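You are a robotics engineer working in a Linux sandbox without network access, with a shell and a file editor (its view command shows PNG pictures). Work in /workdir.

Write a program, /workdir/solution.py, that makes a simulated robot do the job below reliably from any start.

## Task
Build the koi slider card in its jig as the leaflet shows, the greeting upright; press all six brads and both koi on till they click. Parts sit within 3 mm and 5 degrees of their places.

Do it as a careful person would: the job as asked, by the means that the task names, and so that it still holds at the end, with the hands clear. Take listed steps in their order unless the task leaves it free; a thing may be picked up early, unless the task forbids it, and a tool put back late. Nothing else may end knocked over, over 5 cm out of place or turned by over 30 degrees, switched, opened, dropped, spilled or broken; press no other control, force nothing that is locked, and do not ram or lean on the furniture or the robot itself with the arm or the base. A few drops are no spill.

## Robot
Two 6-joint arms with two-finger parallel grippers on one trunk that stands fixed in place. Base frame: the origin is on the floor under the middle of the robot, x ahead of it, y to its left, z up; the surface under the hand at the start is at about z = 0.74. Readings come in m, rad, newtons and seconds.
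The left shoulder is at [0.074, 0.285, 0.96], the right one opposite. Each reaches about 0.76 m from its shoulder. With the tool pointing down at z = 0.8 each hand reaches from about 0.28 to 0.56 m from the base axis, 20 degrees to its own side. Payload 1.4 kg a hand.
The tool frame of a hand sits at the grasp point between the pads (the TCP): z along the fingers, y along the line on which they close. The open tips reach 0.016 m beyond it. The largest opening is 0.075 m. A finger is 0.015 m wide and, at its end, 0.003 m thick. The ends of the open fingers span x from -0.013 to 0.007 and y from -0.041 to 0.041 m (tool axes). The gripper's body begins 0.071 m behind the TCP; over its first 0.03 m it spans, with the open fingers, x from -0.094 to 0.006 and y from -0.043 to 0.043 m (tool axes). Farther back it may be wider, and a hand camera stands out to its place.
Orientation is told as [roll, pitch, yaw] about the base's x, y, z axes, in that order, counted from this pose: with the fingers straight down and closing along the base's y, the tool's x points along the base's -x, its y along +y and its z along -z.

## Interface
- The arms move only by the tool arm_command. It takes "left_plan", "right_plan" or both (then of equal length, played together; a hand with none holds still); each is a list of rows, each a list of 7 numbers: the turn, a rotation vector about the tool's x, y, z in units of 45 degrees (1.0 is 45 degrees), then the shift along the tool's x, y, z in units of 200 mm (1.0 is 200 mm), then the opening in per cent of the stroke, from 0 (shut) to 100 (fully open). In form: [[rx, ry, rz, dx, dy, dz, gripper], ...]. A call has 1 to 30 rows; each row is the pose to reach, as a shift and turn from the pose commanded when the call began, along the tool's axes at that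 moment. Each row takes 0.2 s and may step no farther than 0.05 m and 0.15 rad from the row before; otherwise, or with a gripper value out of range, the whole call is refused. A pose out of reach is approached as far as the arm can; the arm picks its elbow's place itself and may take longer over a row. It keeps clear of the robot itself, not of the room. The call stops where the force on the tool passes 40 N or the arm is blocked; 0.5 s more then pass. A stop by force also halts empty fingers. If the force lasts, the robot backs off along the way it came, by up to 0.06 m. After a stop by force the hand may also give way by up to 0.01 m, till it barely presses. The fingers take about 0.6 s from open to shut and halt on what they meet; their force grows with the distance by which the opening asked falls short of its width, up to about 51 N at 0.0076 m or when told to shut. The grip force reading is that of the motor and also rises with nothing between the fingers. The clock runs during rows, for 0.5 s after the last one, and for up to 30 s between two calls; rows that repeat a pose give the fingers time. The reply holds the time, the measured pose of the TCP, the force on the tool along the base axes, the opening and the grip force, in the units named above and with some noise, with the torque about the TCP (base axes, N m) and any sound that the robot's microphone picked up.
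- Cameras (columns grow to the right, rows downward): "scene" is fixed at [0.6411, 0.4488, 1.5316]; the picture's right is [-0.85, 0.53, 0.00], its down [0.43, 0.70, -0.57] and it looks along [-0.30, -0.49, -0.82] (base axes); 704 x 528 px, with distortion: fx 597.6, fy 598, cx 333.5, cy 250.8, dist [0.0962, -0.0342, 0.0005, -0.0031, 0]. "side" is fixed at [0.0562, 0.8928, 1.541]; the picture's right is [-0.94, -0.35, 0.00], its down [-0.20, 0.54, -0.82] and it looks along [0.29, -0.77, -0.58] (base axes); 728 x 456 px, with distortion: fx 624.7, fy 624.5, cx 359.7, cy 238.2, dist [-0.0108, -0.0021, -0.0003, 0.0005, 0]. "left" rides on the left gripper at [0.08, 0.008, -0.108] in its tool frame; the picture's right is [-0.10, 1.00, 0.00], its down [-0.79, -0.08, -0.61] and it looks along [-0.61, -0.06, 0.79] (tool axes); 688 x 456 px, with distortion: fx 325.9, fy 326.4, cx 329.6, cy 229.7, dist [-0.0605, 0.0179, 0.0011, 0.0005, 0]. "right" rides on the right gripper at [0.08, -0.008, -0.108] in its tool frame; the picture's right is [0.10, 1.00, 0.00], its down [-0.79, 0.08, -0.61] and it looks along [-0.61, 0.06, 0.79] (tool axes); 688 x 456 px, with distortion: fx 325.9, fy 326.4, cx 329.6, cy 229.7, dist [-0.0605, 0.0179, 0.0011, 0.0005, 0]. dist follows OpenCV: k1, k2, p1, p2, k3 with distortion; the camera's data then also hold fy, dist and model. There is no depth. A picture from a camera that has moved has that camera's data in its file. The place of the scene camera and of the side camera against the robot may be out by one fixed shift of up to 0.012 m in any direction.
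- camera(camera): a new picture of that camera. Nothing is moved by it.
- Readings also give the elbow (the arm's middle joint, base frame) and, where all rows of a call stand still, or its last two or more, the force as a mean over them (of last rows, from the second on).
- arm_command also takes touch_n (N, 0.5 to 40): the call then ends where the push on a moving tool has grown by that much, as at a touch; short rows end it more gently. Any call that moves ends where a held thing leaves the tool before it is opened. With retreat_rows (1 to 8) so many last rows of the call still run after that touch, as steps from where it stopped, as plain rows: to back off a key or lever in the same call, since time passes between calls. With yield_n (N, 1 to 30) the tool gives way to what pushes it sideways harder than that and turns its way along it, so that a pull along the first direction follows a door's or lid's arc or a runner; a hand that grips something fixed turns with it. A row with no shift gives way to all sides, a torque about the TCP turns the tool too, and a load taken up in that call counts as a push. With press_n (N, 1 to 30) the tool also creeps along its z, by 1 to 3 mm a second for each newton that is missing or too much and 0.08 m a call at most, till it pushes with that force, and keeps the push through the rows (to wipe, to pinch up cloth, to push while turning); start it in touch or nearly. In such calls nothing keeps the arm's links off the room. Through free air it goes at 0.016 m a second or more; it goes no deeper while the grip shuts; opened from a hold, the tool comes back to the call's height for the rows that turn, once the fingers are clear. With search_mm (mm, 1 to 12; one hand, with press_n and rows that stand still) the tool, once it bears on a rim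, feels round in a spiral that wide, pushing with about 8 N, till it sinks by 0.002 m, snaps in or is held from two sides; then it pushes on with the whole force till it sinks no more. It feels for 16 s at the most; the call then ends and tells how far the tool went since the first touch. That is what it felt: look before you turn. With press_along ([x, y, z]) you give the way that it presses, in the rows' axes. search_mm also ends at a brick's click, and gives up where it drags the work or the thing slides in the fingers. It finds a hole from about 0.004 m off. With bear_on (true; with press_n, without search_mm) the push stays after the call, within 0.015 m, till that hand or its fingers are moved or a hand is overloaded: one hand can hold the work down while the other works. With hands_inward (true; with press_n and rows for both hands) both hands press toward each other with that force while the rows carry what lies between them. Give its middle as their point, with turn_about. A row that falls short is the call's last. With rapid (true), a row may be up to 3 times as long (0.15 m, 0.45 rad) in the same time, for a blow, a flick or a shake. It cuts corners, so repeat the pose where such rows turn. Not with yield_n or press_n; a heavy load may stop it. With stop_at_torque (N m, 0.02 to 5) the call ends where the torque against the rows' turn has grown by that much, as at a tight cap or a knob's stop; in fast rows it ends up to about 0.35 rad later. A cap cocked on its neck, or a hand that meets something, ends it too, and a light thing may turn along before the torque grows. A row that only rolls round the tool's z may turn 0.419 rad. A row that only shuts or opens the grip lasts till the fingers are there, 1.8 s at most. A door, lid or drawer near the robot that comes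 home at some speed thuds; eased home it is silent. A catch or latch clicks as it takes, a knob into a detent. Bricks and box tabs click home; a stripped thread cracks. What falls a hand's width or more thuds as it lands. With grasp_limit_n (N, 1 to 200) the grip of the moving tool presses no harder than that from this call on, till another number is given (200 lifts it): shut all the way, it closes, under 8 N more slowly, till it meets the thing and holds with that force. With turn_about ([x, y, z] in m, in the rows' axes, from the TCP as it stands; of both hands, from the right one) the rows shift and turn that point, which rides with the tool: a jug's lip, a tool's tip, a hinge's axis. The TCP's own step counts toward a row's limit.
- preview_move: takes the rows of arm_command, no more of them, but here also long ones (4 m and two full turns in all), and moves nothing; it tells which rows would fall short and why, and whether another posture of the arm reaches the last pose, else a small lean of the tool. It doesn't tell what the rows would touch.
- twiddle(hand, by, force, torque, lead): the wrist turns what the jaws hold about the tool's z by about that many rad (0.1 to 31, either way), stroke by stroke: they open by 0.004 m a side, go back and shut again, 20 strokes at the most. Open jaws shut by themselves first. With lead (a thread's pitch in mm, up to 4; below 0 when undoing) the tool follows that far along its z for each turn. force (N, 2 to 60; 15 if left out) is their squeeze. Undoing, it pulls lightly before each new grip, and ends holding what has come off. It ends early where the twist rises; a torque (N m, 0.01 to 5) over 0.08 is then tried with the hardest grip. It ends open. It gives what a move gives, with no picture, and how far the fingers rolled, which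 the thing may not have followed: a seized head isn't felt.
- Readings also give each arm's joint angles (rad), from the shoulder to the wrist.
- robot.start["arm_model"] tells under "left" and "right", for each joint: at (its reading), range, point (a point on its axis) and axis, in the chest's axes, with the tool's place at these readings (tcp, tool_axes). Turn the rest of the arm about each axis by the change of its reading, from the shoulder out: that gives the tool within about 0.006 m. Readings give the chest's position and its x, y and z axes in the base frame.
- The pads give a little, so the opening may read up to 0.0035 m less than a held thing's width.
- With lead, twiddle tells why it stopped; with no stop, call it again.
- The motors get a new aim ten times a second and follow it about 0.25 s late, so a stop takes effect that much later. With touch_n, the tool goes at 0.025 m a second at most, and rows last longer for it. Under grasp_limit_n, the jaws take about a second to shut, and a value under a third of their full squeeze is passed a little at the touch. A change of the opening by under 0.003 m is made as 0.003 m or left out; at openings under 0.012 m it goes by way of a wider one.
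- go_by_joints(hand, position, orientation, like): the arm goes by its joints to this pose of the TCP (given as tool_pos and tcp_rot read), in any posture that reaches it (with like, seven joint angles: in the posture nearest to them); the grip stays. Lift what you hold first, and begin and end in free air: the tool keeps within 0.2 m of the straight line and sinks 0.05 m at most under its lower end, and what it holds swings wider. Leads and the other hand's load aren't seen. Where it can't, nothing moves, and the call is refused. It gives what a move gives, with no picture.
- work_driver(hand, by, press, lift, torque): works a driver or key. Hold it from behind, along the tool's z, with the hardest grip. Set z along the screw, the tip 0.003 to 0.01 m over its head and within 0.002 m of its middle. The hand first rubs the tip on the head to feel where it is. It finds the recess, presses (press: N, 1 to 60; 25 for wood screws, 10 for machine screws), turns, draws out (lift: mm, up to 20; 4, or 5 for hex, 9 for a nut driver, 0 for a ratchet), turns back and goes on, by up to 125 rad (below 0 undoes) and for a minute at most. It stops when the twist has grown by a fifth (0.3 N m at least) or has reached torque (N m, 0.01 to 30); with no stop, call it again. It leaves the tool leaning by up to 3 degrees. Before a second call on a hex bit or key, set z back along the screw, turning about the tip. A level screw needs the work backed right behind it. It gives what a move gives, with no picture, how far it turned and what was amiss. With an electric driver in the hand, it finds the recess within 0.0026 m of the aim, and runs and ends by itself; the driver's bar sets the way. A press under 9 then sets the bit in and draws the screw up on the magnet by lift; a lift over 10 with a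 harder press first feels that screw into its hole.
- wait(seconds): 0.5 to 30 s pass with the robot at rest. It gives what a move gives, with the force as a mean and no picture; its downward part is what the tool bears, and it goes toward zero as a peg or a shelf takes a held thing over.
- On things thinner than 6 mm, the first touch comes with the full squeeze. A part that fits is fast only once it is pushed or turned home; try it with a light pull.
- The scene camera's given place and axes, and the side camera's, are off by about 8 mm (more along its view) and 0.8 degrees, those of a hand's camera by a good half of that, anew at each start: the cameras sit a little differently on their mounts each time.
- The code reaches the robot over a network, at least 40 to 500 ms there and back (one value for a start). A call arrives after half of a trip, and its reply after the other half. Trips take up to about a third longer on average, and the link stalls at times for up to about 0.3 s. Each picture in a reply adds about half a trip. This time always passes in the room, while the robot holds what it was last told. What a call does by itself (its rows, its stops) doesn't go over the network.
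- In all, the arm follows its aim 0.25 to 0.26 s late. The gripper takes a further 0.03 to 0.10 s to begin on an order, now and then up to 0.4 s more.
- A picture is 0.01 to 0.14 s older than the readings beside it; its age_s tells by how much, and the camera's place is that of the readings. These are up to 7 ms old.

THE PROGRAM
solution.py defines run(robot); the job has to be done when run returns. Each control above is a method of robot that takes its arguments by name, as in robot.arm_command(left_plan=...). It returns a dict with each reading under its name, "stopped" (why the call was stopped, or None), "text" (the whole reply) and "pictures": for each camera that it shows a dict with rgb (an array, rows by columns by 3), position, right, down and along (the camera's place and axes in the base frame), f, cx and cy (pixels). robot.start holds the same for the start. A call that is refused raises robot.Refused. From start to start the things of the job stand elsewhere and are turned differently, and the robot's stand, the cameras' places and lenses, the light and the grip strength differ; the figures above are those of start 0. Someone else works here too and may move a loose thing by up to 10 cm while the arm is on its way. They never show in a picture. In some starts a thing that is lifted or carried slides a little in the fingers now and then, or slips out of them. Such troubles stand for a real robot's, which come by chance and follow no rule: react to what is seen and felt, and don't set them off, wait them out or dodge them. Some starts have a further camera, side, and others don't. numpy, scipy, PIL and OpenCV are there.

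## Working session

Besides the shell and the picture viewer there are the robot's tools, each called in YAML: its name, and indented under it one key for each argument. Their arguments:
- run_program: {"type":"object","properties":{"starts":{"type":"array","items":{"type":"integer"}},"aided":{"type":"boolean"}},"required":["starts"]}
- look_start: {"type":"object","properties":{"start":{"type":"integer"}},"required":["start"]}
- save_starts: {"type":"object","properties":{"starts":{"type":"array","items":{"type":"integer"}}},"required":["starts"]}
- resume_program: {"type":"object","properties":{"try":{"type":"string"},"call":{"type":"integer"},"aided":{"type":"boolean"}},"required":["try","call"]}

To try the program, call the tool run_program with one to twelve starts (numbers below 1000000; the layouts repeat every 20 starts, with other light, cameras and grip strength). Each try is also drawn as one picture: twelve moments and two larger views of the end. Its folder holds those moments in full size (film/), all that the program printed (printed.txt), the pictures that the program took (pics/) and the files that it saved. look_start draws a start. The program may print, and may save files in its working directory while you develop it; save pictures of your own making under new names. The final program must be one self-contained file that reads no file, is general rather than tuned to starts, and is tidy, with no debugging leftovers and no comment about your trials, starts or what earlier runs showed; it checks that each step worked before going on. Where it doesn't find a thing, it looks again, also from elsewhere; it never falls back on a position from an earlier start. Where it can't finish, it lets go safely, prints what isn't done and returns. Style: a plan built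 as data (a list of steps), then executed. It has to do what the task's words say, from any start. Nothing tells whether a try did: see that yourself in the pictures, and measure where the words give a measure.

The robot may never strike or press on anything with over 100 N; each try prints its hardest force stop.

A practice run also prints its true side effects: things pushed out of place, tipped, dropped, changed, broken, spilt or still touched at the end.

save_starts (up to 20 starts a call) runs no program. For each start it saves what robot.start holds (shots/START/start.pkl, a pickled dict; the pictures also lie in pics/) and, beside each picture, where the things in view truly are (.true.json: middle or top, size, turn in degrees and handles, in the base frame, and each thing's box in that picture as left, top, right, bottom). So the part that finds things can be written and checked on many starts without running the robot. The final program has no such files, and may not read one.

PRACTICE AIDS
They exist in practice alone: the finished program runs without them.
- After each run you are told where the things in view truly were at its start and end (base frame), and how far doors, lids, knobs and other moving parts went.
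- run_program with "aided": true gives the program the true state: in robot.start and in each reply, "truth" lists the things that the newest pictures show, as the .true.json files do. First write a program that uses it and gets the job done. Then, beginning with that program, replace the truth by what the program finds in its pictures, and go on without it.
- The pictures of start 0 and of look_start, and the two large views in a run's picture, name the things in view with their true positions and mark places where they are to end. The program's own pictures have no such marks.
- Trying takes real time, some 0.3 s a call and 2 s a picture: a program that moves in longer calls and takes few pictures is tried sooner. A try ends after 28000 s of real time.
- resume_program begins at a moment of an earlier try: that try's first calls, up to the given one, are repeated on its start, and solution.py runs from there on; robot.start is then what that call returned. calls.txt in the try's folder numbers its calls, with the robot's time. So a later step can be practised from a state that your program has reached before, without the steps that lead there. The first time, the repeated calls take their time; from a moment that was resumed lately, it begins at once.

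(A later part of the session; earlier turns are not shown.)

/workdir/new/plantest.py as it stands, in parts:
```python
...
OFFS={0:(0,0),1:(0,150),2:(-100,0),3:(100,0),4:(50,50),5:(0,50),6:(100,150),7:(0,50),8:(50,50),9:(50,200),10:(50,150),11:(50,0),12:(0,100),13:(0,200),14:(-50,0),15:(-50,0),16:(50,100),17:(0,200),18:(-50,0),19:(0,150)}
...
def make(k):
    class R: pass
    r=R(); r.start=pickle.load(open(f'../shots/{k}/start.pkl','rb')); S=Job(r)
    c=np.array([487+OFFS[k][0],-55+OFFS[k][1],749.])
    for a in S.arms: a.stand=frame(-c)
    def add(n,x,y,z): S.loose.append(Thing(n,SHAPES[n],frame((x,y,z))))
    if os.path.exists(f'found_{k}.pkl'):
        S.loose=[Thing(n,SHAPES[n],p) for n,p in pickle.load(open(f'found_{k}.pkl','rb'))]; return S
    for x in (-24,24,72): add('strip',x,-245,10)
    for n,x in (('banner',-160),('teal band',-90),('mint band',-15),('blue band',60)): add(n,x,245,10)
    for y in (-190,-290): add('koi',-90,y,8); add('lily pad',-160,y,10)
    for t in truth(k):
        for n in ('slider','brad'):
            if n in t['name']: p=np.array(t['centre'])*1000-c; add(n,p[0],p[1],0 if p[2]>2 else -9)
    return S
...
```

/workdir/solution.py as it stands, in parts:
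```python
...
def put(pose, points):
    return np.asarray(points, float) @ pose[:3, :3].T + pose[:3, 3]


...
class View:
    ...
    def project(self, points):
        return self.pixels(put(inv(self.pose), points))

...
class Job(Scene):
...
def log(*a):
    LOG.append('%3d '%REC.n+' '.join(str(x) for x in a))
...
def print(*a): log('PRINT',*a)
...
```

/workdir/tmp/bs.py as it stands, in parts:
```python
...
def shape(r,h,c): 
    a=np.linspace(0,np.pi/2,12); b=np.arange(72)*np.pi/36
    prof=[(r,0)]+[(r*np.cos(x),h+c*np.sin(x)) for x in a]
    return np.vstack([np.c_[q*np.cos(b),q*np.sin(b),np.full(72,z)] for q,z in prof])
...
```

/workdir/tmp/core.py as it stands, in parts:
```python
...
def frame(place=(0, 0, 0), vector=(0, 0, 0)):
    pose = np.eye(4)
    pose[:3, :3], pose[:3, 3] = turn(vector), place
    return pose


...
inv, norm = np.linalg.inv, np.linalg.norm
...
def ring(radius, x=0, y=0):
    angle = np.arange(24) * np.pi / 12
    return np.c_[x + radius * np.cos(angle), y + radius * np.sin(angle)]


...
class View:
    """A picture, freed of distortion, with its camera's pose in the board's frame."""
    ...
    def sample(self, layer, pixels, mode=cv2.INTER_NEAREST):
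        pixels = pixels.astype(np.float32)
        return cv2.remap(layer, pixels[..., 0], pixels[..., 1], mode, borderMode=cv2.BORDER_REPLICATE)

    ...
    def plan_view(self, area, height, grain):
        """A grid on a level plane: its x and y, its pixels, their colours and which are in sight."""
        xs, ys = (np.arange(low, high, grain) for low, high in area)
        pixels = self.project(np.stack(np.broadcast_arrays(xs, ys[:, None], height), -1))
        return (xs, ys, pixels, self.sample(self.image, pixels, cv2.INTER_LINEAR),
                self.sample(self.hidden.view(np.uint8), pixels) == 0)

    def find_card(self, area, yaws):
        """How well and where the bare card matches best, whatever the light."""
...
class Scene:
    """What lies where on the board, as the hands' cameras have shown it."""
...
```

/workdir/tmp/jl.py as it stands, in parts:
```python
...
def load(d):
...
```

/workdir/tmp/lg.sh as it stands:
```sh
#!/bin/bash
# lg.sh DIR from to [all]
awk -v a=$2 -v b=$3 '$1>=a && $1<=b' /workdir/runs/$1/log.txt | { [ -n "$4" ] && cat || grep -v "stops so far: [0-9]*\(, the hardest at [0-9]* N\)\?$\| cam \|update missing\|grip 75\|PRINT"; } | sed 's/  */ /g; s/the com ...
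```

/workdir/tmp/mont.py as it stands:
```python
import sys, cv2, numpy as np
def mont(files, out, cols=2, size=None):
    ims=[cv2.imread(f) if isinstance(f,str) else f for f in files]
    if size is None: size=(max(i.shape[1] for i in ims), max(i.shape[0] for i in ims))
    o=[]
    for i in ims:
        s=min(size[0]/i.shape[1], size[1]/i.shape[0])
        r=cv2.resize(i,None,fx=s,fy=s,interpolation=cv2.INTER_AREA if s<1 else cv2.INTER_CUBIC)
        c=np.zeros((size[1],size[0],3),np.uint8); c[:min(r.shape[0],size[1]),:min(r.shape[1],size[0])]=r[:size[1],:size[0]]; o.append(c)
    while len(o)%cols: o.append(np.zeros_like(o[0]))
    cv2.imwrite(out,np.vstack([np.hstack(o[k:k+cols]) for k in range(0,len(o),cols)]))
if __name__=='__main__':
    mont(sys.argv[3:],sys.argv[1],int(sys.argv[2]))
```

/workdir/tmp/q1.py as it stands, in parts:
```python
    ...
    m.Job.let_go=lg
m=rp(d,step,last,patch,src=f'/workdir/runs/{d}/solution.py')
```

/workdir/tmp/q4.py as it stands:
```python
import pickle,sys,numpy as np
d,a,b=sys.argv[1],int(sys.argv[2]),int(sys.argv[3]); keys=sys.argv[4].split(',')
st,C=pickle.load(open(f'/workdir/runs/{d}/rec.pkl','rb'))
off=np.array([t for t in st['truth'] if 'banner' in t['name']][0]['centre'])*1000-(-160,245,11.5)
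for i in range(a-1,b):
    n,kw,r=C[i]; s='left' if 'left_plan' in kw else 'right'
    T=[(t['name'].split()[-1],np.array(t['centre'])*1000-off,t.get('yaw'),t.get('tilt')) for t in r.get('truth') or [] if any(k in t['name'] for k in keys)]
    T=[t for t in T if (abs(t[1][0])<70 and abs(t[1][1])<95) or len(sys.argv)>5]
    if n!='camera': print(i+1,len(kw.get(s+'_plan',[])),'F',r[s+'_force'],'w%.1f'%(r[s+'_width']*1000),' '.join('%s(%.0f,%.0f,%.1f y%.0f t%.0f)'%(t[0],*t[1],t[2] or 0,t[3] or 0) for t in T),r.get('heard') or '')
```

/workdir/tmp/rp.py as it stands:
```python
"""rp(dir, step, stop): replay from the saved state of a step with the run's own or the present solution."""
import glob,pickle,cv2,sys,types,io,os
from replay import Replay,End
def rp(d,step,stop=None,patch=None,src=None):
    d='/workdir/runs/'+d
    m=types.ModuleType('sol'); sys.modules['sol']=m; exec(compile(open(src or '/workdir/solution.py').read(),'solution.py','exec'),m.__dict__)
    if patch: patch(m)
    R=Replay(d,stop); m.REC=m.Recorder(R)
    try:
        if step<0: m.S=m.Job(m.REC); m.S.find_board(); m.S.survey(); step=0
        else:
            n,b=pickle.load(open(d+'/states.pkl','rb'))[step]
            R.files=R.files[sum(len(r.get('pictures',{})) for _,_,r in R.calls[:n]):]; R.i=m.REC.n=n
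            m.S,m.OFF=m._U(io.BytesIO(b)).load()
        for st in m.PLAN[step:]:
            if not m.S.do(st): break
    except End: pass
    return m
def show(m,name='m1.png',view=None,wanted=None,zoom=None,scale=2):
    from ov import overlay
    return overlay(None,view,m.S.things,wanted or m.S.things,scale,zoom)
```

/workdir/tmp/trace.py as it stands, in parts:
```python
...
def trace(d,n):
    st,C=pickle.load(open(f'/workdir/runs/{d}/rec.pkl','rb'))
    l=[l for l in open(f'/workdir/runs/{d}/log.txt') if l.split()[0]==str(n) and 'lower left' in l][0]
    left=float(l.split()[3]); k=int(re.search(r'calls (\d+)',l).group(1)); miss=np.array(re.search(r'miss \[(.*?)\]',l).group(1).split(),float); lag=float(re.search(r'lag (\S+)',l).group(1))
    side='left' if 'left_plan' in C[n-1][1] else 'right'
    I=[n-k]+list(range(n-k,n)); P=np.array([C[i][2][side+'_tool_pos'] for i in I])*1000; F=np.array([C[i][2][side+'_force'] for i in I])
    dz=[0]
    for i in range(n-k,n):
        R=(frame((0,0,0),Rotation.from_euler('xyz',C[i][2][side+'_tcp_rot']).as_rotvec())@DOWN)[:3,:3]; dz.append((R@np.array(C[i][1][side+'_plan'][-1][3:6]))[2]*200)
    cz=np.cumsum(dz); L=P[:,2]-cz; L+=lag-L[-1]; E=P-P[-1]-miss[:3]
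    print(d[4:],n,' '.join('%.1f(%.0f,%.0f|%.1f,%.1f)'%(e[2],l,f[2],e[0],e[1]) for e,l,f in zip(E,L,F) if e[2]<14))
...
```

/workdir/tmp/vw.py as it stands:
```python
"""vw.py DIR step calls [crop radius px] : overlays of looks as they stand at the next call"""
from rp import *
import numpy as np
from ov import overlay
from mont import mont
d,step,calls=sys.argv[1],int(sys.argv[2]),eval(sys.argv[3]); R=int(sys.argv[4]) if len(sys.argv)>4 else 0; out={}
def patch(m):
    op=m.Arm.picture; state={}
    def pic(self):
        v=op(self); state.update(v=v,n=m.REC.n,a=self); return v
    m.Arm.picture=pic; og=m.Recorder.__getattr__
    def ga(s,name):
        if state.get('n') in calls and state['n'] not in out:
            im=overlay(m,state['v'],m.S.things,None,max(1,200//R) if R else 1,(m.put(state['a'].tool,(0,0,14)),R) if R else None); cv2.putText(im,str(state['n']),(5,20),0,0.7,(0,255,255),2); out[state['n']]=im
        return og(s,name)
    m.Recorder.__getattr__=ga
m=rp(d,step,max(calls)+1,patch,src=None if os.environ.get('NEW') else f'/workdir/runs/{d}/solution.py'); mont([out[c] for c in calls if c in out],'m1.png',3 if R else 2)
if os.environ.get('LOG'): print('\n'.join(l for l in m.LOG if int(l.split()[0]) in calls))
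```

```bash
cd /workdir/tmp; ./lg.sh 047_start253 586 600 a | grep -v ">>" | cut -c1-140; python3 q4.py 047_start253 586 592 brad all | cut -c1-200; echo; ./lg.sh 047_start266 945 1032 | head -40;  python3 q4.py 047_start266 990 1031 brad,banner,blue | cut -c1-230 | sed -n '1,6p;30,60p'
```

```text
586 grip 75 width 74.7 force 0.1
586 ##### step 15 brad on the near left pin
586 === brad left at [113.6 184.3 -9 0 0 0] SEAT cost 0.73 grip [107.5 184.3 11.2 0 -30 0] seat [-44 74 13 0 0 -15] release [-49.8 75.6 33.2
590 cam left seen 135 sup 0.56 model err [0.6 0.2 0.5 -0.4 -3.2 0.8] local err [0.6 0.2 0.5]
590 fit brad seen 62 sup 0.00 [113.6 184.3 -9 0 0 0] mv [0 0 0 0 0 0] 
590 update missing ['brad']
590 PRINT press brad on the near left pin: the brad is not where it was
591 grip 75 width 75.1 force 0.1
592 grip 75 width 75.1 force 0.0
594 cam left seen 210 sup 0.68 model err [0.3 -0.6 -0.2 0.5 -2.7 -3.4] local err [0.3 -0.6 -0.2]
594 update missing ['brad']
596 cam left seen 250 sup 0.75 model err [0.1 -0.3 0 -0.9 -0.5 -0.5] local err [0.1 -0.3 0]
596 update missing ['brad']
599 cam left seen 184 sup 0.73 model err [0.2 0.8 0.1 1 -0.1 -1.9] local err [0.2 0.8 0.1]
599 update missing ['brad']
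599 === brad left at [-220.9 -107.6 -9 0 0 0] SET DOWN cost 0.36 grip [-224.6 -107.6 10.4 0 5 0] seat [-105 -35 0 0 0 -30] release [-108.2 -
586 1 F [-1.2, -1.2, -0.3] w74.7 brad(113,184,-3.5 y76 t0) brad(44,74,19.5 y59 t0) brad(0,74,16.5 y129 t0) 
587 5 F [2.3, 2.0, -0.7] w74.7 brad(113,184,-3.5 y76 t0) brad(44,74,19.5 y59 t0) brad(0,74,16.5 y129 t0) 
588 26 F [1.6, -0.5, -0.8] w74.7 brad(113,184,-3.5 y76 t0) brad(44,74,19.5 y59 t0) brad(0,74,16.5 y129 t0) 
589 16 F [-1.6, 0.3, 0.4] w75.1 brad(179,182,-3.5 y110 t0) brad(44,74,19.5 y59 t0) brad(0,74,16.5 y129 t0) 
591 1 F [-1.4, 0.4, -0.3] w75.1 brad(179,182,-3.5 y110 t0) brad(44,74,19.5 y59 t0) brad(0,74,16.5 y129 t0) 
592 1 F [-1.9, 0.0, 0.0] w75.1 brad(179,182,-3.5 y110 t0) brad(44,74,19.5 y59 t0) brad(0,74,16.5 y129 t0) 

945 === brad left at [-178.9 41.9 0 0 0 0] SEAT cost 0.35 grip [-175.6 43.8 20.3 0 20 30] seat [-44 -74 13 0 0 60] release [-44 -70.2 33.3 0 20 90] 2.
947 fit brad seen 59 sup 0.92 [-178.7 42.6 0 0 0 0] mv [0.2 0.7 0 0 0 0] 
952 lower left -0.1 calls 5 miss [0 -0.1 0.1 -0.9 1.3 -3.6] lag 4.8 Fz -0.4
953 fit brad seen 59 sup 0.97 [-178 42.6 0 0 0 0] mv [0.7 0 0 0 0 0] 
958 lower left -0.6 calls 5 miss [-0.3 0 0.6 0.3 1.7 -2.4] lag 5.2 Fz 0.6
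959 grip 0 width 12.8 force 26.9
960 fit brad seen 19 sup 1.00 [-177.8 42.7 1.1 0 0 0] mv [0.2 0.1 0.1 0 0 0] 
964 fit brad seen 19 sup 0.58 [-44.5 -75 46.4 -0.1 0 60.1] mv [0 -0.5 -0.3 0 0 0] 
968 lower left -1.1 calls 4 miss [1.2 -0.3 1.1 -1.8 -3.6 4.1] lag 4.0 Fz 0.2
969 fit brad seen 19 sup 0.89 [-45.8 -74.2 27.8 0.3 0.1 59.8] mv [0 -0.1 -0.1 0 0 0] 
977 lower left 6.0 calls 8 miss [-1.9 0.8 -6 10 6.4 0.6] lag 12.8 Fz 2.3
979 fit brad seen 19 sup 1.00 [-45.2 -75.2 35.6 0.4 0.3 60.2] mv [0 -0.1 -0.1 0 0 0] 
981 lower left -0.2 calls 2 miss [0.4 -0.6 0.2 0.1 3.6 1.1] lag 1.9 Fz 0.4
982 fit brad seen 19 sup 1.00 [-44.8 -73.9 28.8 -0.2 0 59.9] mv [0 0 -0.1 0 0 0] 
991 lower left 6.3 calls 9 miss [-1.9 0.9 -6.3 7.8 9.1 1.5] lag 12.4 Fz 1.8
993 fit brad seen 19 sup 1.00 [-45.9 -75.1 33.6 0.8 0.1 60] mv [0 0 -0.1 0 0 0] 
996 lower left -0.5 calls 3 miss [0 0.2 0.5 1.6 4 -0.9] lag 1.5 Fz 0.1
997 fit brad seen 19 sup 1.00 [-45.1 -74.1 28.1 -0.2 0.2 60.1] mv [0 0 0 0 0 0] 
1007 lower left 5.7 calls 10 miss [-1 1.5 -5.7 10.5 8.8 0.4] lag 14.1 Fz 2.4
1009 fit brad seen 19 sup 1.00 [-46 -72.4 33.1 0.6 0.3 60] mv [0 0 -0.1 0 0 0] 
1014 lower left -3.2 calls 5 miss [1.5 -0.4 3.2 -2 -0.6 -1] lag 1.3 Fz -1.0
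1015 fit brad seen 19 sup 1.00 [-45.6 -75.1 25.6 0.1 0 60.1] mv [0 0 0 0 0 0] 
1025 lower left 2.3 calls 10 miss [-4.2 2.4 -2.3 17.1 16.2 4] lag 13.0 Fz 0.9
1026 grip 0 width 12.5 force 55.5
1027 press 16 F [0.4, 0.1, 0.2] tool [-41.7 -75 31 -0.5 21 90.4] w 12.5
1028 press 21 F [-2.6, 1.7, 1.3] tool [-42.1 -74.9 30.5 -0.5 20.4 90.8] w 12.5
1029 press 26 F [0.2, -0.2, 1.0] tool [-43.8 -76 30.6 -0.3 20.1 90.9] w 12.5
1030 >> stops so far: 1 | stopped in row 16 (left hand): the arm was blocked; 
990 3 F [0.7, 0.1, 1.2] w12.8 band(-43,-1,8.5 y-90 t0) banner(-44,-1,11.5 y-90 t0) brad(44,-75,19.5 y-59 t0) brad(0,-75,16.5 y118 t0) brad(-44,73,19.5 y76 t0) 
991 3 F [0.9, -0.2, 1.8] w12.8 band(-43,-1,8.5 y-90 t0) banner(-44,-1,11.5 y-90 t0) brad(44,-75,19.5 y-59 t0) brad(0,-75,16.5 y118 t0) brad(-44,73,19.5 y76 t0) 
992 9 F [0.2, 0.7, -1.8] w12.8 band(-43,-1,8.5 y-90 t0) banner(-44,-1,11.5 y-90 t0) brad(44,-75,19.5 y-59 t0) brad(0,-75,16.5 y118 t0) brad(-44,73,19.5 y76 t0) 
994 4 F [2.5, -1.1, -0.1] w12.8 band(-43,-1,8.5 y-90 t0) banner(-44,-1,11.5 y-90 t0) brad(44,-75,19.5 y-59 t0) brad(0,-75,16.5 y118 t0) brad(-44,73,19.5 y76 t0) 
995 3 F [-0.9, 0.0, 0.6] w12.8 band(-43,-1,8.5 y-90 t0) banner(-44,-1,11.5 y-90 t0) brad(44,-75,19.5 y-59 t0) brad(0,-75,16.5 y118 t0) brad(-44,73,19.5 y76 t0) 
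996 3 F [1.2, -0.7, 0.1] w12.8 band(-43,-1,8.5 y-90 t0) banner(-44,-1,11.5 y-90 t0) brad(44,-75,19.5 y-59 t0) brad(0,-75,16.5 y118 t0) brad(-44,73,19.5 y76 t0) 
1023 3 F [-0.1, -0.3, 1.6] w12.8 band(-43,-1,8.5 y-90 t0) banner(-44,-1,11.5 y-90 t0) brad(45,-75,19.5 y-59 t0) brad(1,-75,16.5 y118 t0) brad(-43,73,19.5 y76 t0) 
1024 3 F [-0.5, -0.4, 1.0] w12.8 band(-43,-1,8.5 y-90 t0) banner(-44,-1,11.5 y-90 t0) brad(45,-75,19.5 y-59 t0) brad(1,-75,16.5 y118 t0) brad(-43,73,19.5 y76 t0) 
1025 3 F [-1.2, -0.2, 0.9] w12.8 band(-43,-1,8.5 y-90 t0) banner(-44,-1,11.5 y-90 t0) brad(45,-74,19.5 y-59 t0) brad(1,-74,16.5 y118 t0) brad(-43,74,19.5 y76 t0) 
1026 1 F [0.5, -0.4, 1.7] w12.5 band(-43,-1,8.5 y-90 t0) banner(-44,-1,11.5 y-90 t0) brad(44,-74,19.5 y-59 t0) brad(0,-74,16.5 y118 t0) brad(-43,74,19.5 y76 t0) 
1027 25 F [0.4, 0.1, 0.2] w12.5 band(-44,0,8.5 y-90 t0) banner(-44,0,11.5 y-90 t0) brad(44,-74,19.5 y-59 t0) brad(0,-74,16.5 y117 t0) brad(-44,74,19.5 y76 t0) 
1028 25 F [-2.6, 1.7, 1.3] w12.5 band(-44,0,8.5 y-90 t0) banner(-44,0,11.5 y-90 t0) brad(44,-74,19.5 y-60 t0) brad(0,-74,16.5 y117 t0) brad(-44,74,19.5 y76 t0) 
1029 25 F [0.2, -0.2, 1.0] w12.5 band(-44,-1,8.5 y-90 t0) banner(-44,0,11.5 y-90 t0) brad(44,-74,19.5 y-60 t0) brad(0,-74,16.5 y117 t0) brad(-44,74,19.5 y76 t0) 
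1030 25 F [-4.2, 1.2, 2.8] w12.5 band(-44,0,8.5 y-90 t0) banner(-45,0,11.5 y-90 t0) brad(44,-74,19.5 y-60 t0) brad(0,-74,16.5 y117 t0) brad(-44,74,19.5 y76 t0) 
1031 5 F [-2.6, 0.6, -0.1] w12.5 band(-44,0,8.5 y-90 t0) banner(-45,0,11.5 y-90 t0) brad(44,-74,19.5 y-60 t0) brad(0,-74,16.5 y117 t0) brad(-44,74,19.5 y76 t0) 
```

```bash
cd /workdir/tmp; OMP_NUM_THREADS=1 python3 vw.py 047_start266 16 '[886,904,943,947,953,960]' 22 2>&1 | tail -3; cp m1.png m2.png; ./lg.sh 047_start266 861 903 | cut -c1-140; OMP_NUM_THREADS=1 python3 vw.py 047_start253 15 '[590,594,596,599]' 2>&1 | tail -3
```

```text
861 === brad right at [112.4 -161.2 -9 0 0 0] SET DOWN cost 4.90 grip [105.7 -166 13 27.2 -41.6 -18.9] seat [-175 70 0 0 0 60] release [-174
861 === brad right at [112.4 -161.2 -9 0 0 0] SET DOWN cost 4.90 grip [105.7 -166 13 27.2 -41.6 -18.9] seat [-175 70 0 0 0 60] release [-174
863 fit brad seen 61 sup 0.46 [112.5 -162.3 -9.1 0 0 0] mv [0.1 -1.1 -0.1 0 0 0] 
870 lower left -1.4 calls 7 miss [0.2 1.3 1.4 -0.9 -1 -1] lag 4.1 Fz 0.6
871 fit brad seen 61 sup 0.38 [112.4 -162.1 -9.2 0 0 0] mv [0 -0.9 -0.2 0 0 0] 
875 lower left 0.2 calls 4 miss [-0.5 0 -0.2 2.1 0.2 1.1] lag 2.9 Fz 0.9
876 grip 0 width 12.5 force 28.9
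877 fit brad seen 45 sup 0.20 [112.2 -159.7 -9.1 0 0 0] mv [-0.2 1.5 -1.1 0 0 0] 
881 fit brad seen 44 sup 0.64 [-175.3 68 40.2 0 0.6 59.8] mv [0.1 0 0.3 0 0 0] 
888 lower left -1.0 calls 7 miss [-0.6 -0.9 1 -3.5 1.9 -2.1] lag 2.5 Fz 0.9
889 fit brad seen 44 sup 0.23 [-174.5 71.2 14.1 0 -0.3 60.2] mv [-0.1 0.1 0.5 0 0 0] 
889 fit brad seen 43 sup 0.65 [-174.4 71.2 14.6 0 -0.3 60.2] mv [0 0.1 1.1 -0.1 0 0] 
891 >> stopped in row 3 (right hand): the held thing left the tool; 
892 grip 6.0 width 6.1 force 0.1
902 === brad left at [-236.6 50.3 -4.5 40.1 0 -110] SET DOWN cost 0.35 grip [-241.5 52.1 11.7 0 -10.1 -20] seat [-175 35 1.8 15 0 -150] rele
```

View /workdir/tmp/m1.png

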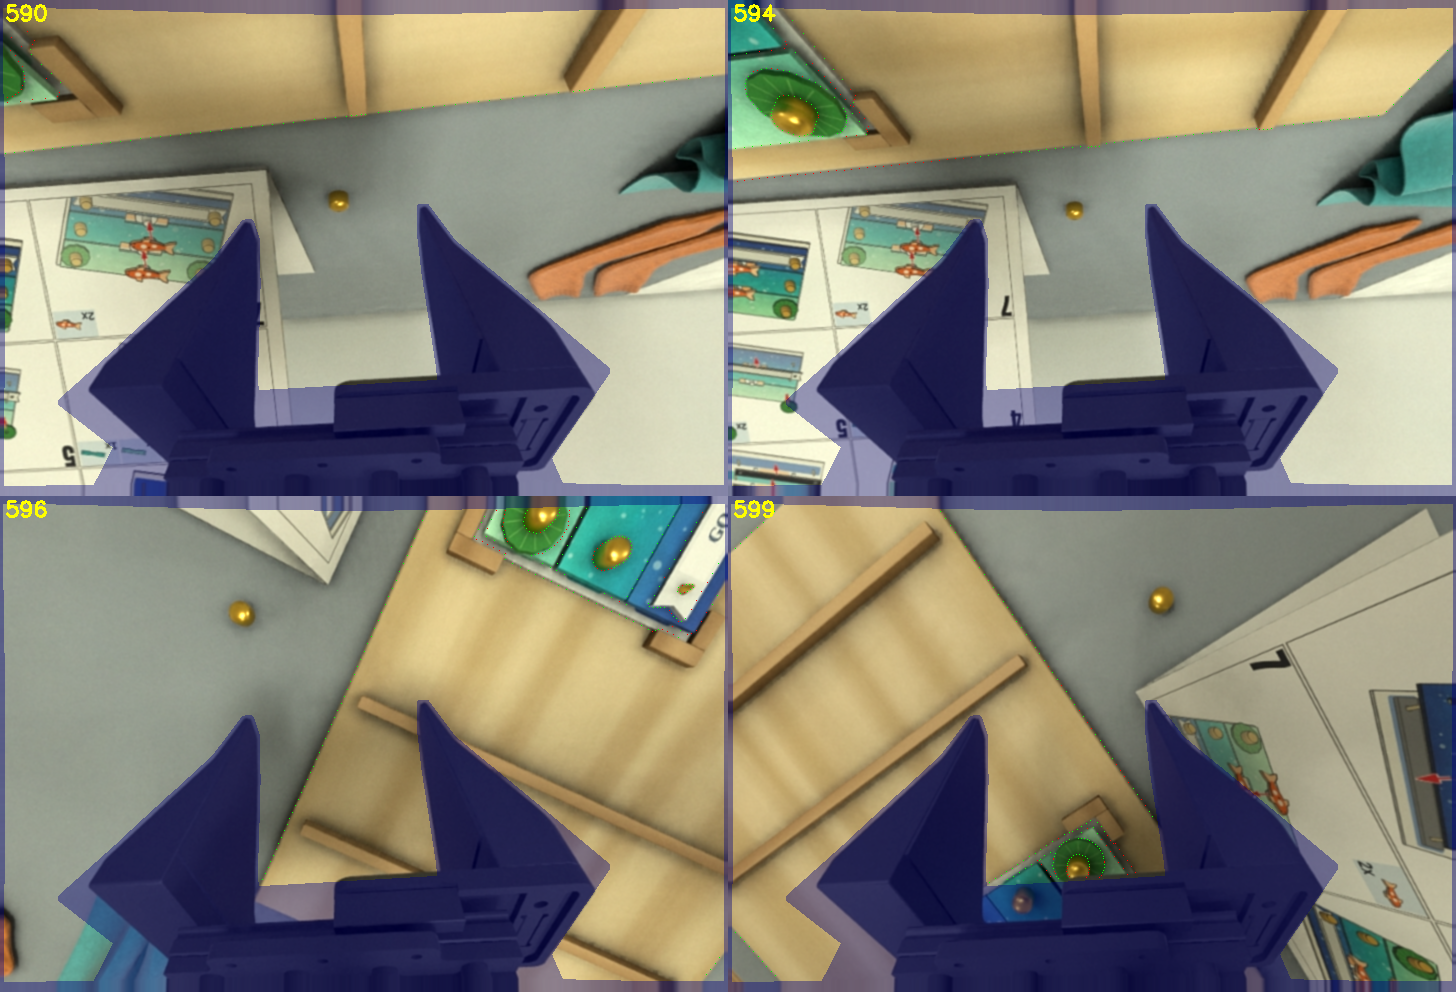

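View /workdir/tmp/m2.png

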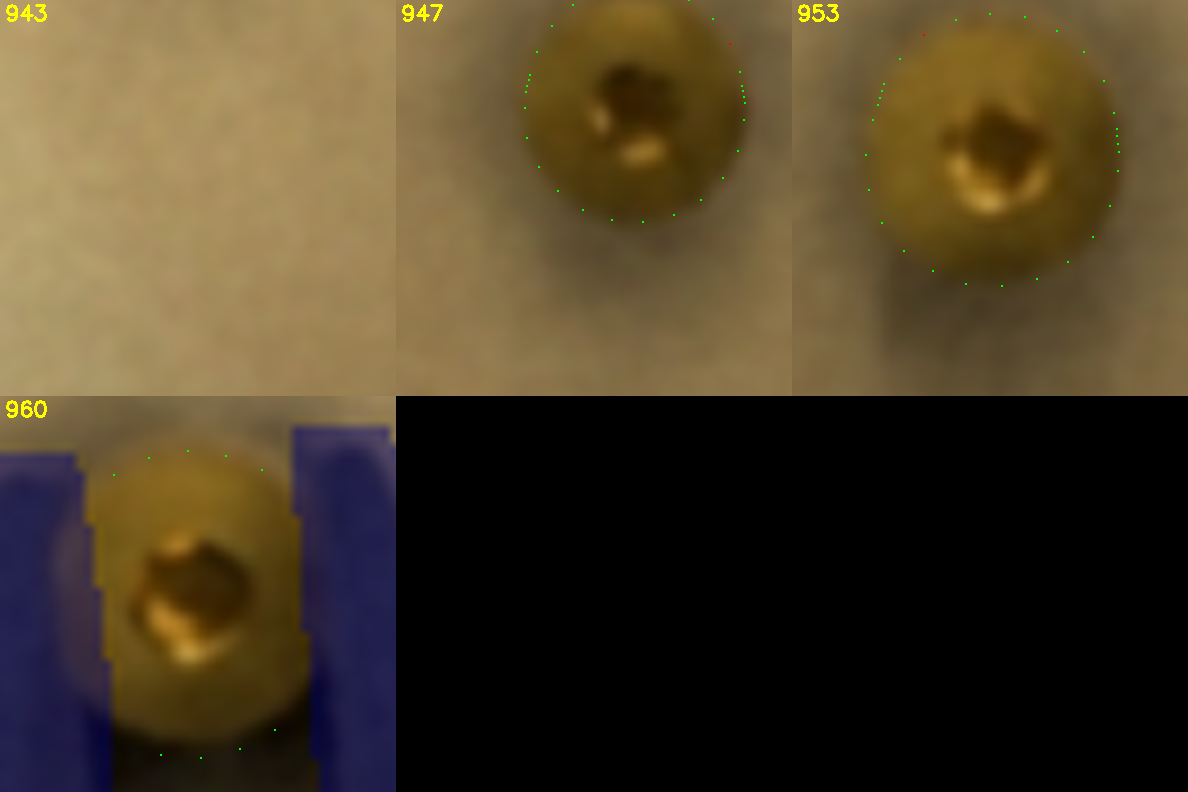

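```bash
cd /workdir/tmp; cat replay.py | head -40; cat mont.py; cat > gb.py <<'EOF'
"""gather views of brads at confirm / update: gb.py DIR... -> gb_DIR.pkl"""
from rp import *
import numpy as np, sys
for d in sys.argv[1:]:
    out=[]
    def patch(m):
        cf=m.Job.confirm
        def confirm(s,arm,part,reaches):
            w=s.watch; got=[]
            s.watch=lambda a:(got.append(w(a)),got[-1])[1]
            try: cf(s,arm,part,reaches)
            finally: del s.watch
            if part.kind=='brad':
                v=got[0]; c=v.project(m.put(part.pose,(0,0,5))).astype(int)
                if 45<c[0]<v.image.shape[1]-45 and 45<c[1]<v.image.shape[0]-45:
                    out.append(dict(n=m.REC.n,d=d,pose=part.pose.copy(),cam=v.pose.copy(),focal=v.focal,centre=v.centre-(c-45),image=v.image[c[1]-45:c[1]+45,c[0]-45:c[0]+45].copy(),hidden=v.hidden[c[1]-45:c[1]+45,c[0]-45:c[0]+45].copy()))
        m.Job.confirm=confirm
        import time
    L=open(f'/workdir/runs/{d}/log.txt').read().split('\n'); end=[int(l.split()[0]) for l in L if '##### step 17' in l] or [1700]
    try: rp(d,11,end[0],patch,f'/workdir/runs/{d}/solution.py')
    except Exception as e: print(d,'EXC',e)
    pickle.dump(out,open(f'gb_{d}.pkl','wb')); print(d,len(out),flush=True)
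EOF
(OMP_NUM_THREADS=1 timeout 550 python3 gb.py 047_start266 047_start252 047_start254 047_start255 047_start256 047_start257 > g1.txt 2>&1 & OMP_NUM_THREADS=1 timeout 550 python3 gb.py 047_start258 047_start259 047_start263 047_start269 047_start270 046_start249 046_start243 046_start241 > g2.txt 2>&1; wait); cat g1.txt g2.txt
```

```text
import glob,pickle,cv2,sys,runpy
class End(BaseException): pass
class Replay:
    class Refused(Exception): pass
    def __init__(s,d,stop=None):
        s.d=d; s.start,s.calls=pickle.load(open(d+'/rec.pkl','rb')); s.i=0; s.files=sorted((f for f in glob.glob(d+'/pics/*.png') if '/000_' not in f),key=lambda f:int(f.split('/')[-1].split('_')[0])); s.stop=stop or len(s.calls); s.files=s.files[len(s.files)-sum(len(r.get('pictures',{})) for n,k,r in s.calls):]
    def __getattr__(s,name):
        def f(**kw):
            if s.i>=s.stop: raise End
            n,k,rep=s.calls[s.i]; s.i+=1
            if n!=name or set(k)-{'grasp_limit_n'}!=set(kw)-{'grasp_limit_n'}: print('diverged at',s.i,n,name); raise End
            rep=dict(rep)
            if 'pictures' in rep: rep['pictures']={c:dict(v,rgb=cv2.imread(s.files.pop(0))[...,::-1].copy()) for c,v in rep['pictures'].items()}
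            return rep
        return f
def replay(d,stop=None,patch=None):
    g={'__name__':'sol'}; import types; m=types.ModuleType('sol'); sys.modules['sol']=m; exec(compile(open('/workdir/solution.py').read(),'solution.py','exec'),m.__dict__)
    if patch: patch(m)
    try: m.run(Replay(d,stop))
    except End: pass
    return m
if __name__=='__main__':
    m=replay(sys.argv[1],int(sys.argv[2]) if len(sys.argv)>2 else None); print('\n'.join(m.LOG))
import sys, cv2, numpy as np
def mont(files, out, cols=2, size=None):
    ims=[cv2.imread(f) if isinstance(f,str) else f for f in files]
    if size is None: size=(max(i.shape[1] for i in ims), max(i.shape[0] for i in ims))
    o=[]
    for i in ims:
        s=min(size[0]/i.shape[1], size[1]/i.shape[0])
        r=cv2.resize(i,None,fx=s,fy=s,interpolation=cv2.INTER_AREA if s<1 else cv2.INTER_CUBIC)
        c=np.zeros((size[1],size[0],3),np.uint8); c[:min(r.shape[0],size[1]),:min(r.shape[1],size[0])]=r[:size[1],:size[0]]; o.append(c)
    while len(o)%cols: o.append(np.zeros_like(o[0]))
    cv2.imwrite(out,np.vstack([np.hstack(o[k:k+cols]) for k in range(0,len(o),cols)]))
if __name__=='__main__':
    mont(sys.argv[3:],sys.argv[1],int(sys.argv[2]))
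047_start266 30
047_start252 20
solution.py:1779: UserWarning: Gimbal lock detected. Setting third angle to zero since it is not possible to uniquely determine all angles.
  return parts and next_move(self, parts, seat)
047_start254 16
047_start255 16
047_start256 12
047_start258 14
047_start259 16
047_start263 20
047_start269 14
047_start270 14
046_start249 17
```

```bash
cd /workdir/tmp; cat > gb2.py <<'EOF'
import pickle,glob,numpy as np,cv2
from core import *
from mont import mont
R=sum((pickle.load(open(f,'rb')) for f in sorted(glob.glob('gb_0*.pkl'))),[])
def view(r):
    v=View.__new__(View); v.pose,v.focal,v.centre,v.image,v.hidden=r['cam'],r['focal'],r['centre'],r['image'],r['hidden']; return v
ims=[]
for r in R:
    v=view(r); T=r['pose']
    if abs(T[2,2])<0.95: continue
    top=put(T,(0,0,11.5 if T[2,2]>0 else 0))
    g=np.linspace(-11,11,88); pts=top+np.stack(np.broadcast_arrays(g,g[:,None],0),-1)
    im=v.sample(v.image,v.project(pts),cv2.INTER_CUBIC).clip(0,255).astype(np.uint8)[...,::-1].copy()
    cv2.putText(im,'%s %d%s'%(r['d'][-2:],r['n'],'U' if T[2,2]<0 else ''),(2,10),0,0.35,(255,255,255),1); ims.append(im)
print(len(ims)); mont(ims,'m1.png',15)
EOF
python3 gb2.py
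```

```text
163
```

View /workdir/tmp/m1.png

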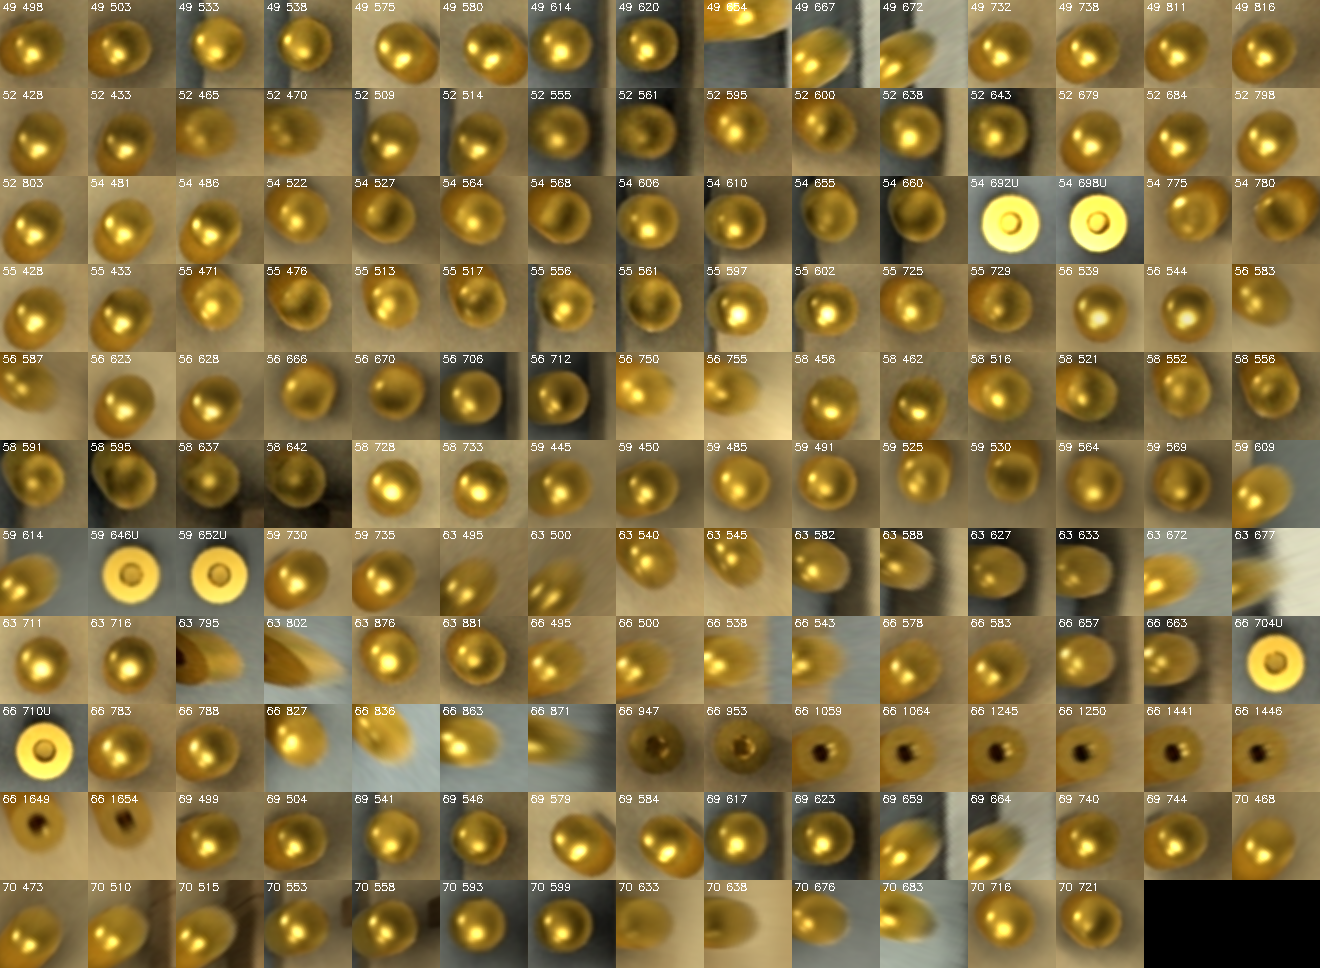

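```bash
cd /workdir/tmp; cat > gb3.py <<'EOF'
import pickle,glob,numpy as np,cv2
from core import *
R=sum((pickle.load(open(f,'rb')) for f in sorted(glob.glob('gb_0*.pkl'))),[])
def view(r):
    v=View.__new__(View); v.pose,v.focal,v.centre,v.image,v.hidden=r['cam'],r['focal'],r['centre'],r['image'],r['hidden']; return v
out=[]
for r in R:
    v=view(r); T=r['pose']
    if abs(T[2,2])<0.95: continue
    top=put(T,(0,0,11.5 if T[2,2]>0 else 0))
    mids=np.array([(x,y) for x in np.arange(-3,3.1,0.75) for y in np.arange(-3,3.1,0.75)])
    def light(rad): 
        pts=top+np.pad(mids[:,None]+ring(rad),((0,0),(0,0),(0,1)))
        return np.log(v.sample(v.image,v.project(pts),cv2.INTER_LINEAR).mean(2)+8)
    a,b=light(1.2),light(4.3)
    f=(np.percentile(b,10,axis=1)-np.median(a,1)).max()
    inv_=T[2,2]<0 or (r['d'].endswith('266') and r['n']>900)
    out.append((f,inv_,r['d'][-3:],r['n'],np.degrees(np.arccos((v.pose[2,3]-top[2])/norm(v.pose[:3,3]-top)))))
out.sort(reverse=True)
for o in out[:32]: print('%.2f %s %s %d ang %.0f'%o)
EOF
python3 gb3.py; ./lg.sh 047_start263 760 900 | grep "===\|fit brad\|grip" | head -20 | cut -c1-130
```

```text
1.21 True 266 1649 ang 52
1.14 True 266 1441 ang 51
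1.12 True 266 1245 ang 52
1.08 True 266 1059 ang 52
0.71 True 266 1654 ang 60
0.53 True 266 1446 ang 59
0.48 False 270 721 ang 21
0.47 True 266 710 ang 3
0.44 True 254 698 ang 8
0.43 False 256 712 ang 31
0.41 True 266 1250 ang 59
0.40 True 266 704 ang 3
0.40 True 266 947 ang 11
0.38 False 256 670 ang 12
0.38 False 255 517 ang 32
0.35 False 254 568 ang 31
0.34 False 254 527 ang 31
0.34 False 252 600 ang 32
0.34 False 252 561 ang 29
0.34 False 254 780 ang 31
0.33 False 255 476 ang 32
0.32 False 254 610 ang 22
0.32 False 266 788 ang 31
0.31 True 266 1064 ang 59
0.31 False 269 584 ang 33
0.31 False 254 660 ang 22
0.31 False 256 666 ang 12
0.30 False 249 580 ang 32
0.29 False 259 491 ang 15
0.29 False 259 530 ang 33
0.29 False 269 744 ang 32
0.29 False 252 643 ang 28
764 fit brad seen 62 sup 0.39 [100.1 -38.6 -2.3 90 0 90] mv [0 -0.1 -0.1 0 0 0] 
793 === brad right at [109.6 -101.4 -9 0 0 0] SET DOWN cost 2.57 grip [103.4 -104.3 11.7 7.1 -44.8 10] seat [-175 -70 0 0 0 15] re
793 === brad right at [109.6 -101.4 -9 0 0 0] SET DOWN cost 2.57 grip [103.4 -104.3 11.7 7.1 -44.8 10] seat [-175 -70 0 0 0 15] re
795 fit brad seen 61 sup 0.30 [109.9 -100.5 -8.8 0 0 0] mv [0.2 0.8 0.2 0 0 0] 
802 fit brad seen 62 sup 0.26 [109.5 -100.2 -8.7 0 0 0] mv [-0.1 1.2 0.3 0 0 0] 
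809 grip 0 width 12.7 force 25.8
810 fit brad seen 35 sup 0.31 [109.2 -100.2 -8.4 0 0 0] mv [-0.4 1.1 -0.4 0 0 0] 
814 fit brad seen 34 sup 0.62 [-174.1 -70.4 39.9 0.4 0.4 14.5] mv [-0.1 0.2 0 0 0 0] 
822 fit brad seen 34 sup 0.65 [-175.6 -69.8 14 -0.1 0.1 14.8] mv [-0.1 0.1 0 0 0 0] 
828 grip 26.7 width 26.7 force 0.0
830 === brad right at [-175 -70 0 0 0 15] SEAT cost 0.14 grip [-175 -70 18.7 0 0 30] seat [-44 -74 13 0 0 105] release [-44 -74 31
836 === brad right at [-182.4 -74.8 7 90 0 120] SET DOWN cost 1.28 grip [-175.6 -70.9 19.6 0 15 30] seat [-175 -70 3.3 28 0 120] r
838 fit brad seen 61 sup 0.89 [-182.1 -75.5 6.9 90 0 120] mv [0.3 -0.7 -0.1 0 0 0] 
843 fit brad seen 62 sup 0.74 [-182 -76 6.9 90 0 120] mv [0.1 -0.4 -0.1 0 0 0] 
848 grip 0 width 13.0 force 29.9
849 fit brad seen 21 sup 0.62 [-181.9 -76 7.8 90 0 120] mv [0.1 0 -0.1 0 0 0] 
853 fit brad seen 16 sup 0.94 [-175 -70.3 45.1 28.4 0 120.1] mv [0 0.1 -0.1 0 0 0] 
860 fit brad seen 22 sup 0.68 [-175 -69.7 18.1 28.1 -0.4 120.1] mv [0 0.1 0.3 0 0 0] 
865 grip 27.0 width 27.0 force 0.1
867 === brad right at [-175 -70 3.3 28 0 120] SET DOWN cost 0.15 grip [-171.6 -68 20.1 0 8 30] seat [-175 -70 1.8 15 0 120] releas
```

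```bash
cd /workdir/tmp; cat > gb3.py <<'EOF'
import pickle,glob,numpy as np,cv2
from core import *
R=sum((pickle.load(open(f,'rb')) for f in sorted(glob.glob('gb_0*.pkl'))),[])
def view(r):
    v=View.__new__(View); v.pose,v.focal,v.centre,v.image,v.hidden=r['cam'],r['focal'],r['centre'],r['image'],r['hidden']; return v
out=[]
for r in R:
    v=view(r); T=r['pose']
    if abs(T[2,2])<0.95: continue
    top=put(T,(0,0,11.5 if T[2,2]>0 else 0))
    mids=np.array([(x,y) for x in np.arange(-3,3.1,0.5) for y in np.arange(-3,3.1,0.5)])
    def light(rad): 
        pts=top+np.pad(mids[:,None]+ring(rad),((0,0),(0,0),(0,1)))
        return np.log(v.sample(v.image,v.project(pts),cv2.INTER_LINEAR).mean(2)+8)
    a=light(1.3); b=np.hstack([light(4.4),light(5.4)]); c=light(2.3)
    a=np.minimum(np.median(a,1),np.median(c,1))
    mad=np.abs(b-np.median(b,1,keepdims=True)).mean(1)
    f=[((np.median(b,1)-a)/(mad+e)).max() for e in (0.01,0.03)]+[((np.median(b,1)-a)-k*mad).max() for k in (3,5)]
    inv_=T[2,2]<0 or (r['d'].endswith('266') and r['n']>900)
    out.append((f,inv_,r['d'][-3:],r['n']))
for i in range(4):
    print('inv',np.sort([o[0][i] for o in out if o[1]]).round(2)); print(' up',np.sort([o[0][i] for o in out if not o[1]])[::-1][:8].round(2))
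EOF
python3 gb3.py
```

```text
inv [ 3.14  3.65  6.46  6.54  6.67  8.26  8.47  9.66  9.95 13.93 16.07 16.07
 37.34 41.76 43.85 59.48]
 up [6.36 5.82 5.79 5.62 5.4  5.3  5.14 4.86]
inv [ 2.81  3.25  4.9   5.14  5.26  6.25  6.58  6.68  7.68  8.96 10.28 11.23
 22.35 23.12 24.44 29.74]
 up [5.12 4.83 4.71 4.61 4.54 4.4  4.24 4.19]
inv [0.05 0.14 0.25 0.29 0.3  0.31 0.36 0.41 0.42 0.49 0.55 0.64 0.99 1.05
 1.06 1.16]
 up [0.31 0.3  0.3  0.29 0.27 0.27 0.26 0.24]
inv [-0.26 -0.17  0.14  0.16  0.17  0.25  0.25  0.29  0.37  0.41  0.44  0.56
  0.96  1.01  1.03  1.14]
 up [0.16 0.13 0.12 0.11 0.09 0.08 0.07 0.03]
```

```bash
cd /workdir/tmp; cat > lf.py <<'EOF'
from rp import *
import numpy as np
V={}
def patch(m):
    up=m.Scene.update
    def update(s,view): V[m.REC.n]=view; up(s,view)
    m.Scene.update=update
m=rp('047_start253',15,600,patch,'/workdir/runs/047_start253/solution.py')
def ground(n,u,v):
    w=V[n]; r=w.pose[:3,:3]@(*((np.array([u,v])-w.centre)/w.focal),1); return (w.pose[:3,3]+r*(-9-w.pose[2,3])/r[2]).round(1)
print(ground(590,266,171),ground(590,315,272),ground(590,0,185),ground(596,329,584-496),ground(599,1137-728,692-496),ground(599,1425-728,510-496),'table edge',ground(590,380,315))
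EOF
OMP_NUM_THREADS=1 python3 lf.py; cat > lf2.py <<'EOF'
import pickle,cv2,numpy as np,sys
from core import *
from plantest import OFFS
from mont import mont
ims=[]
for k in range(20):
    st=pickle.load(open(f'../shots/{k}/start.pkl','rb')); v=View(st['pictures']['scene']); c=np.array([487+OFFS[k][0],-55+OFFS[k][1],749.]); v.pose=frame(-c)@v.pose
    s,p=v.find_card(((-100,100),(-100,100)),np.radians([-2,0,2])); v.pose=inv(p)@v.pose
    xs,ys,px,im,vis=v.plan_view(((40,330),(-480,480)),-9,2.2); im=(im*vis[...,None]).clip(0,255).astype(np.uint8)[...,::-1].copy()
    for x in (132,232): cv2.line(im,(int((x-40)/2.2),0),(int((x-40)/2.2),999),(0,0,255),1)
    for y in (-160,160): cv2.line(im,(0,int((y+480)/2.2)),(999,int((y+480)/2.2)),(0,0,255),1)
    cv2.putText(im,str(k),(2,12),0,0.5,(0,255,255),1); ims.append(im)
mont(ims,'m1.png',10)
EOF
OMP_NUM_THREADS=1 python3 lf2.py
```

```text
[146.2 140.7  -9. ] [341.5 134.5  -9. ] [133.8 -20.8  -9. ] [137.4 143.6  -9. ] [138.3 142.6  -9. ] [332.4 134.2  -9. ] table edge [628.8 209.8  -9. ]Traceback (most recent call last):
  File "/workdir/tmp/lf2.py", line 8, in <module>
    s,p=v.find_card(((-100,100),(-100,100)),np.radians([-2,0,2])); v.pose=inv(p)@v.pose
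        ~~~~~~~~~~~^^^^^^^^^^^^^^^^^^^^^^^^^^^^^^^^^^^^^^^^^^^^^^
  File "/workdir/tmp/core.py", line 508, in find_card
    _, best, _, (i, j) = cv2.minMaxLoc(score * visible[half:-half, half:-half])
                                       ~~~~~~^~~~~~~~~~~~~~~~~~~~~~~~~~~~~~~~~
ValueError: operands could not be broadcast together with shapes (19,19) (0,0) 
```

View /workdir/tmp/m1.png

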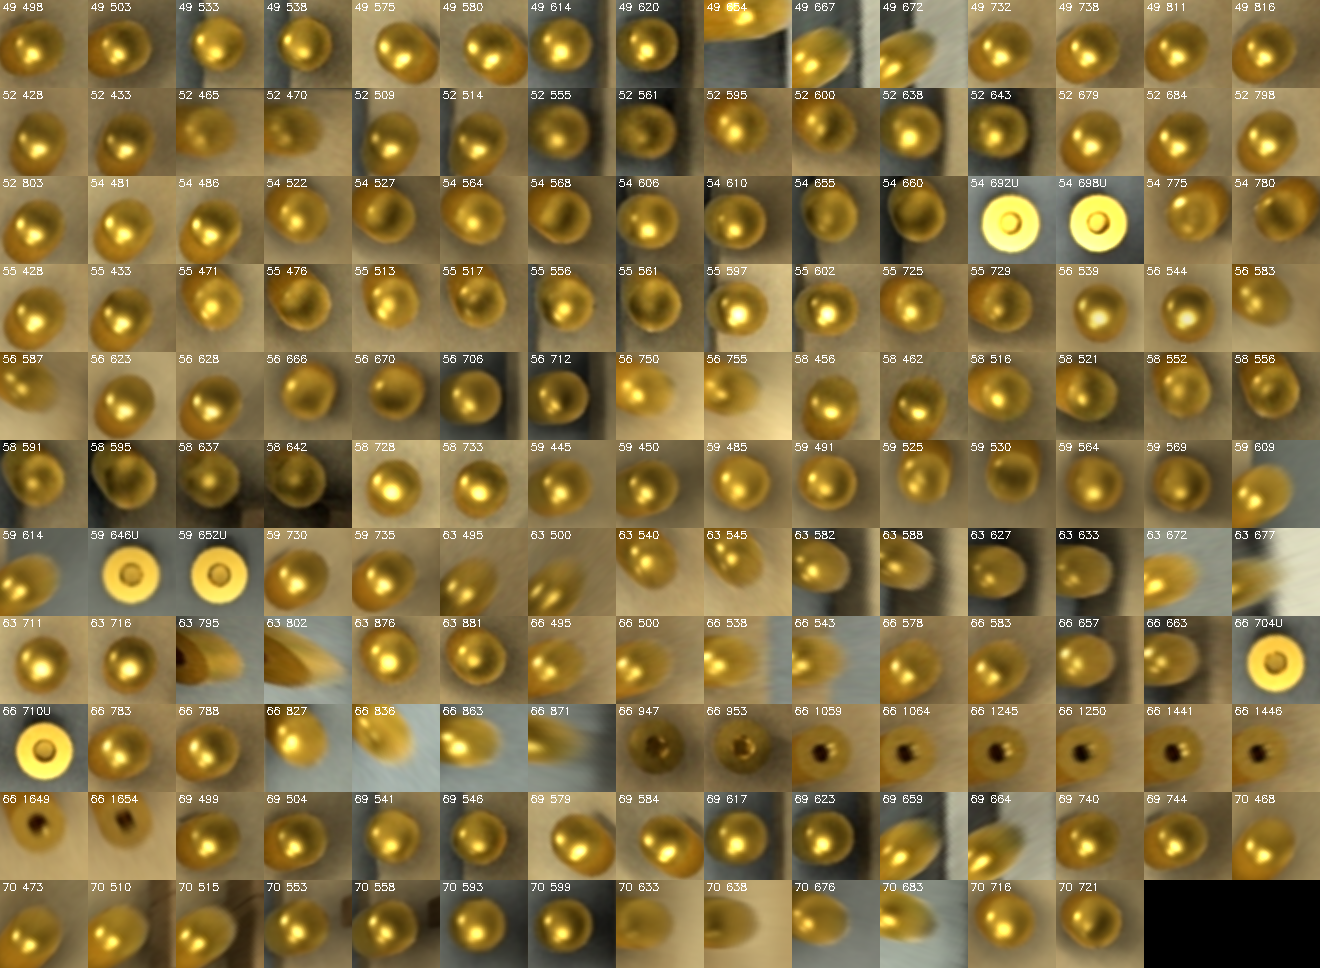

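```bash
cd /workdir/tmp; sed -i 's/((-100,100),(-100,100))/((-200,200),(-200,200))/; s/(40,330),(-480,480)),-9,2.2/(40,440),(-480,480)),-9,2.8/; s/\/2.2/\/2.8/g; s/(132,232)/(132,340)/; s/(-160,160)/(-143,143)/' lf2.py; OMP_NUM_THREADS=1 python3 lf2.py && echo ok
```

```text
ok
```

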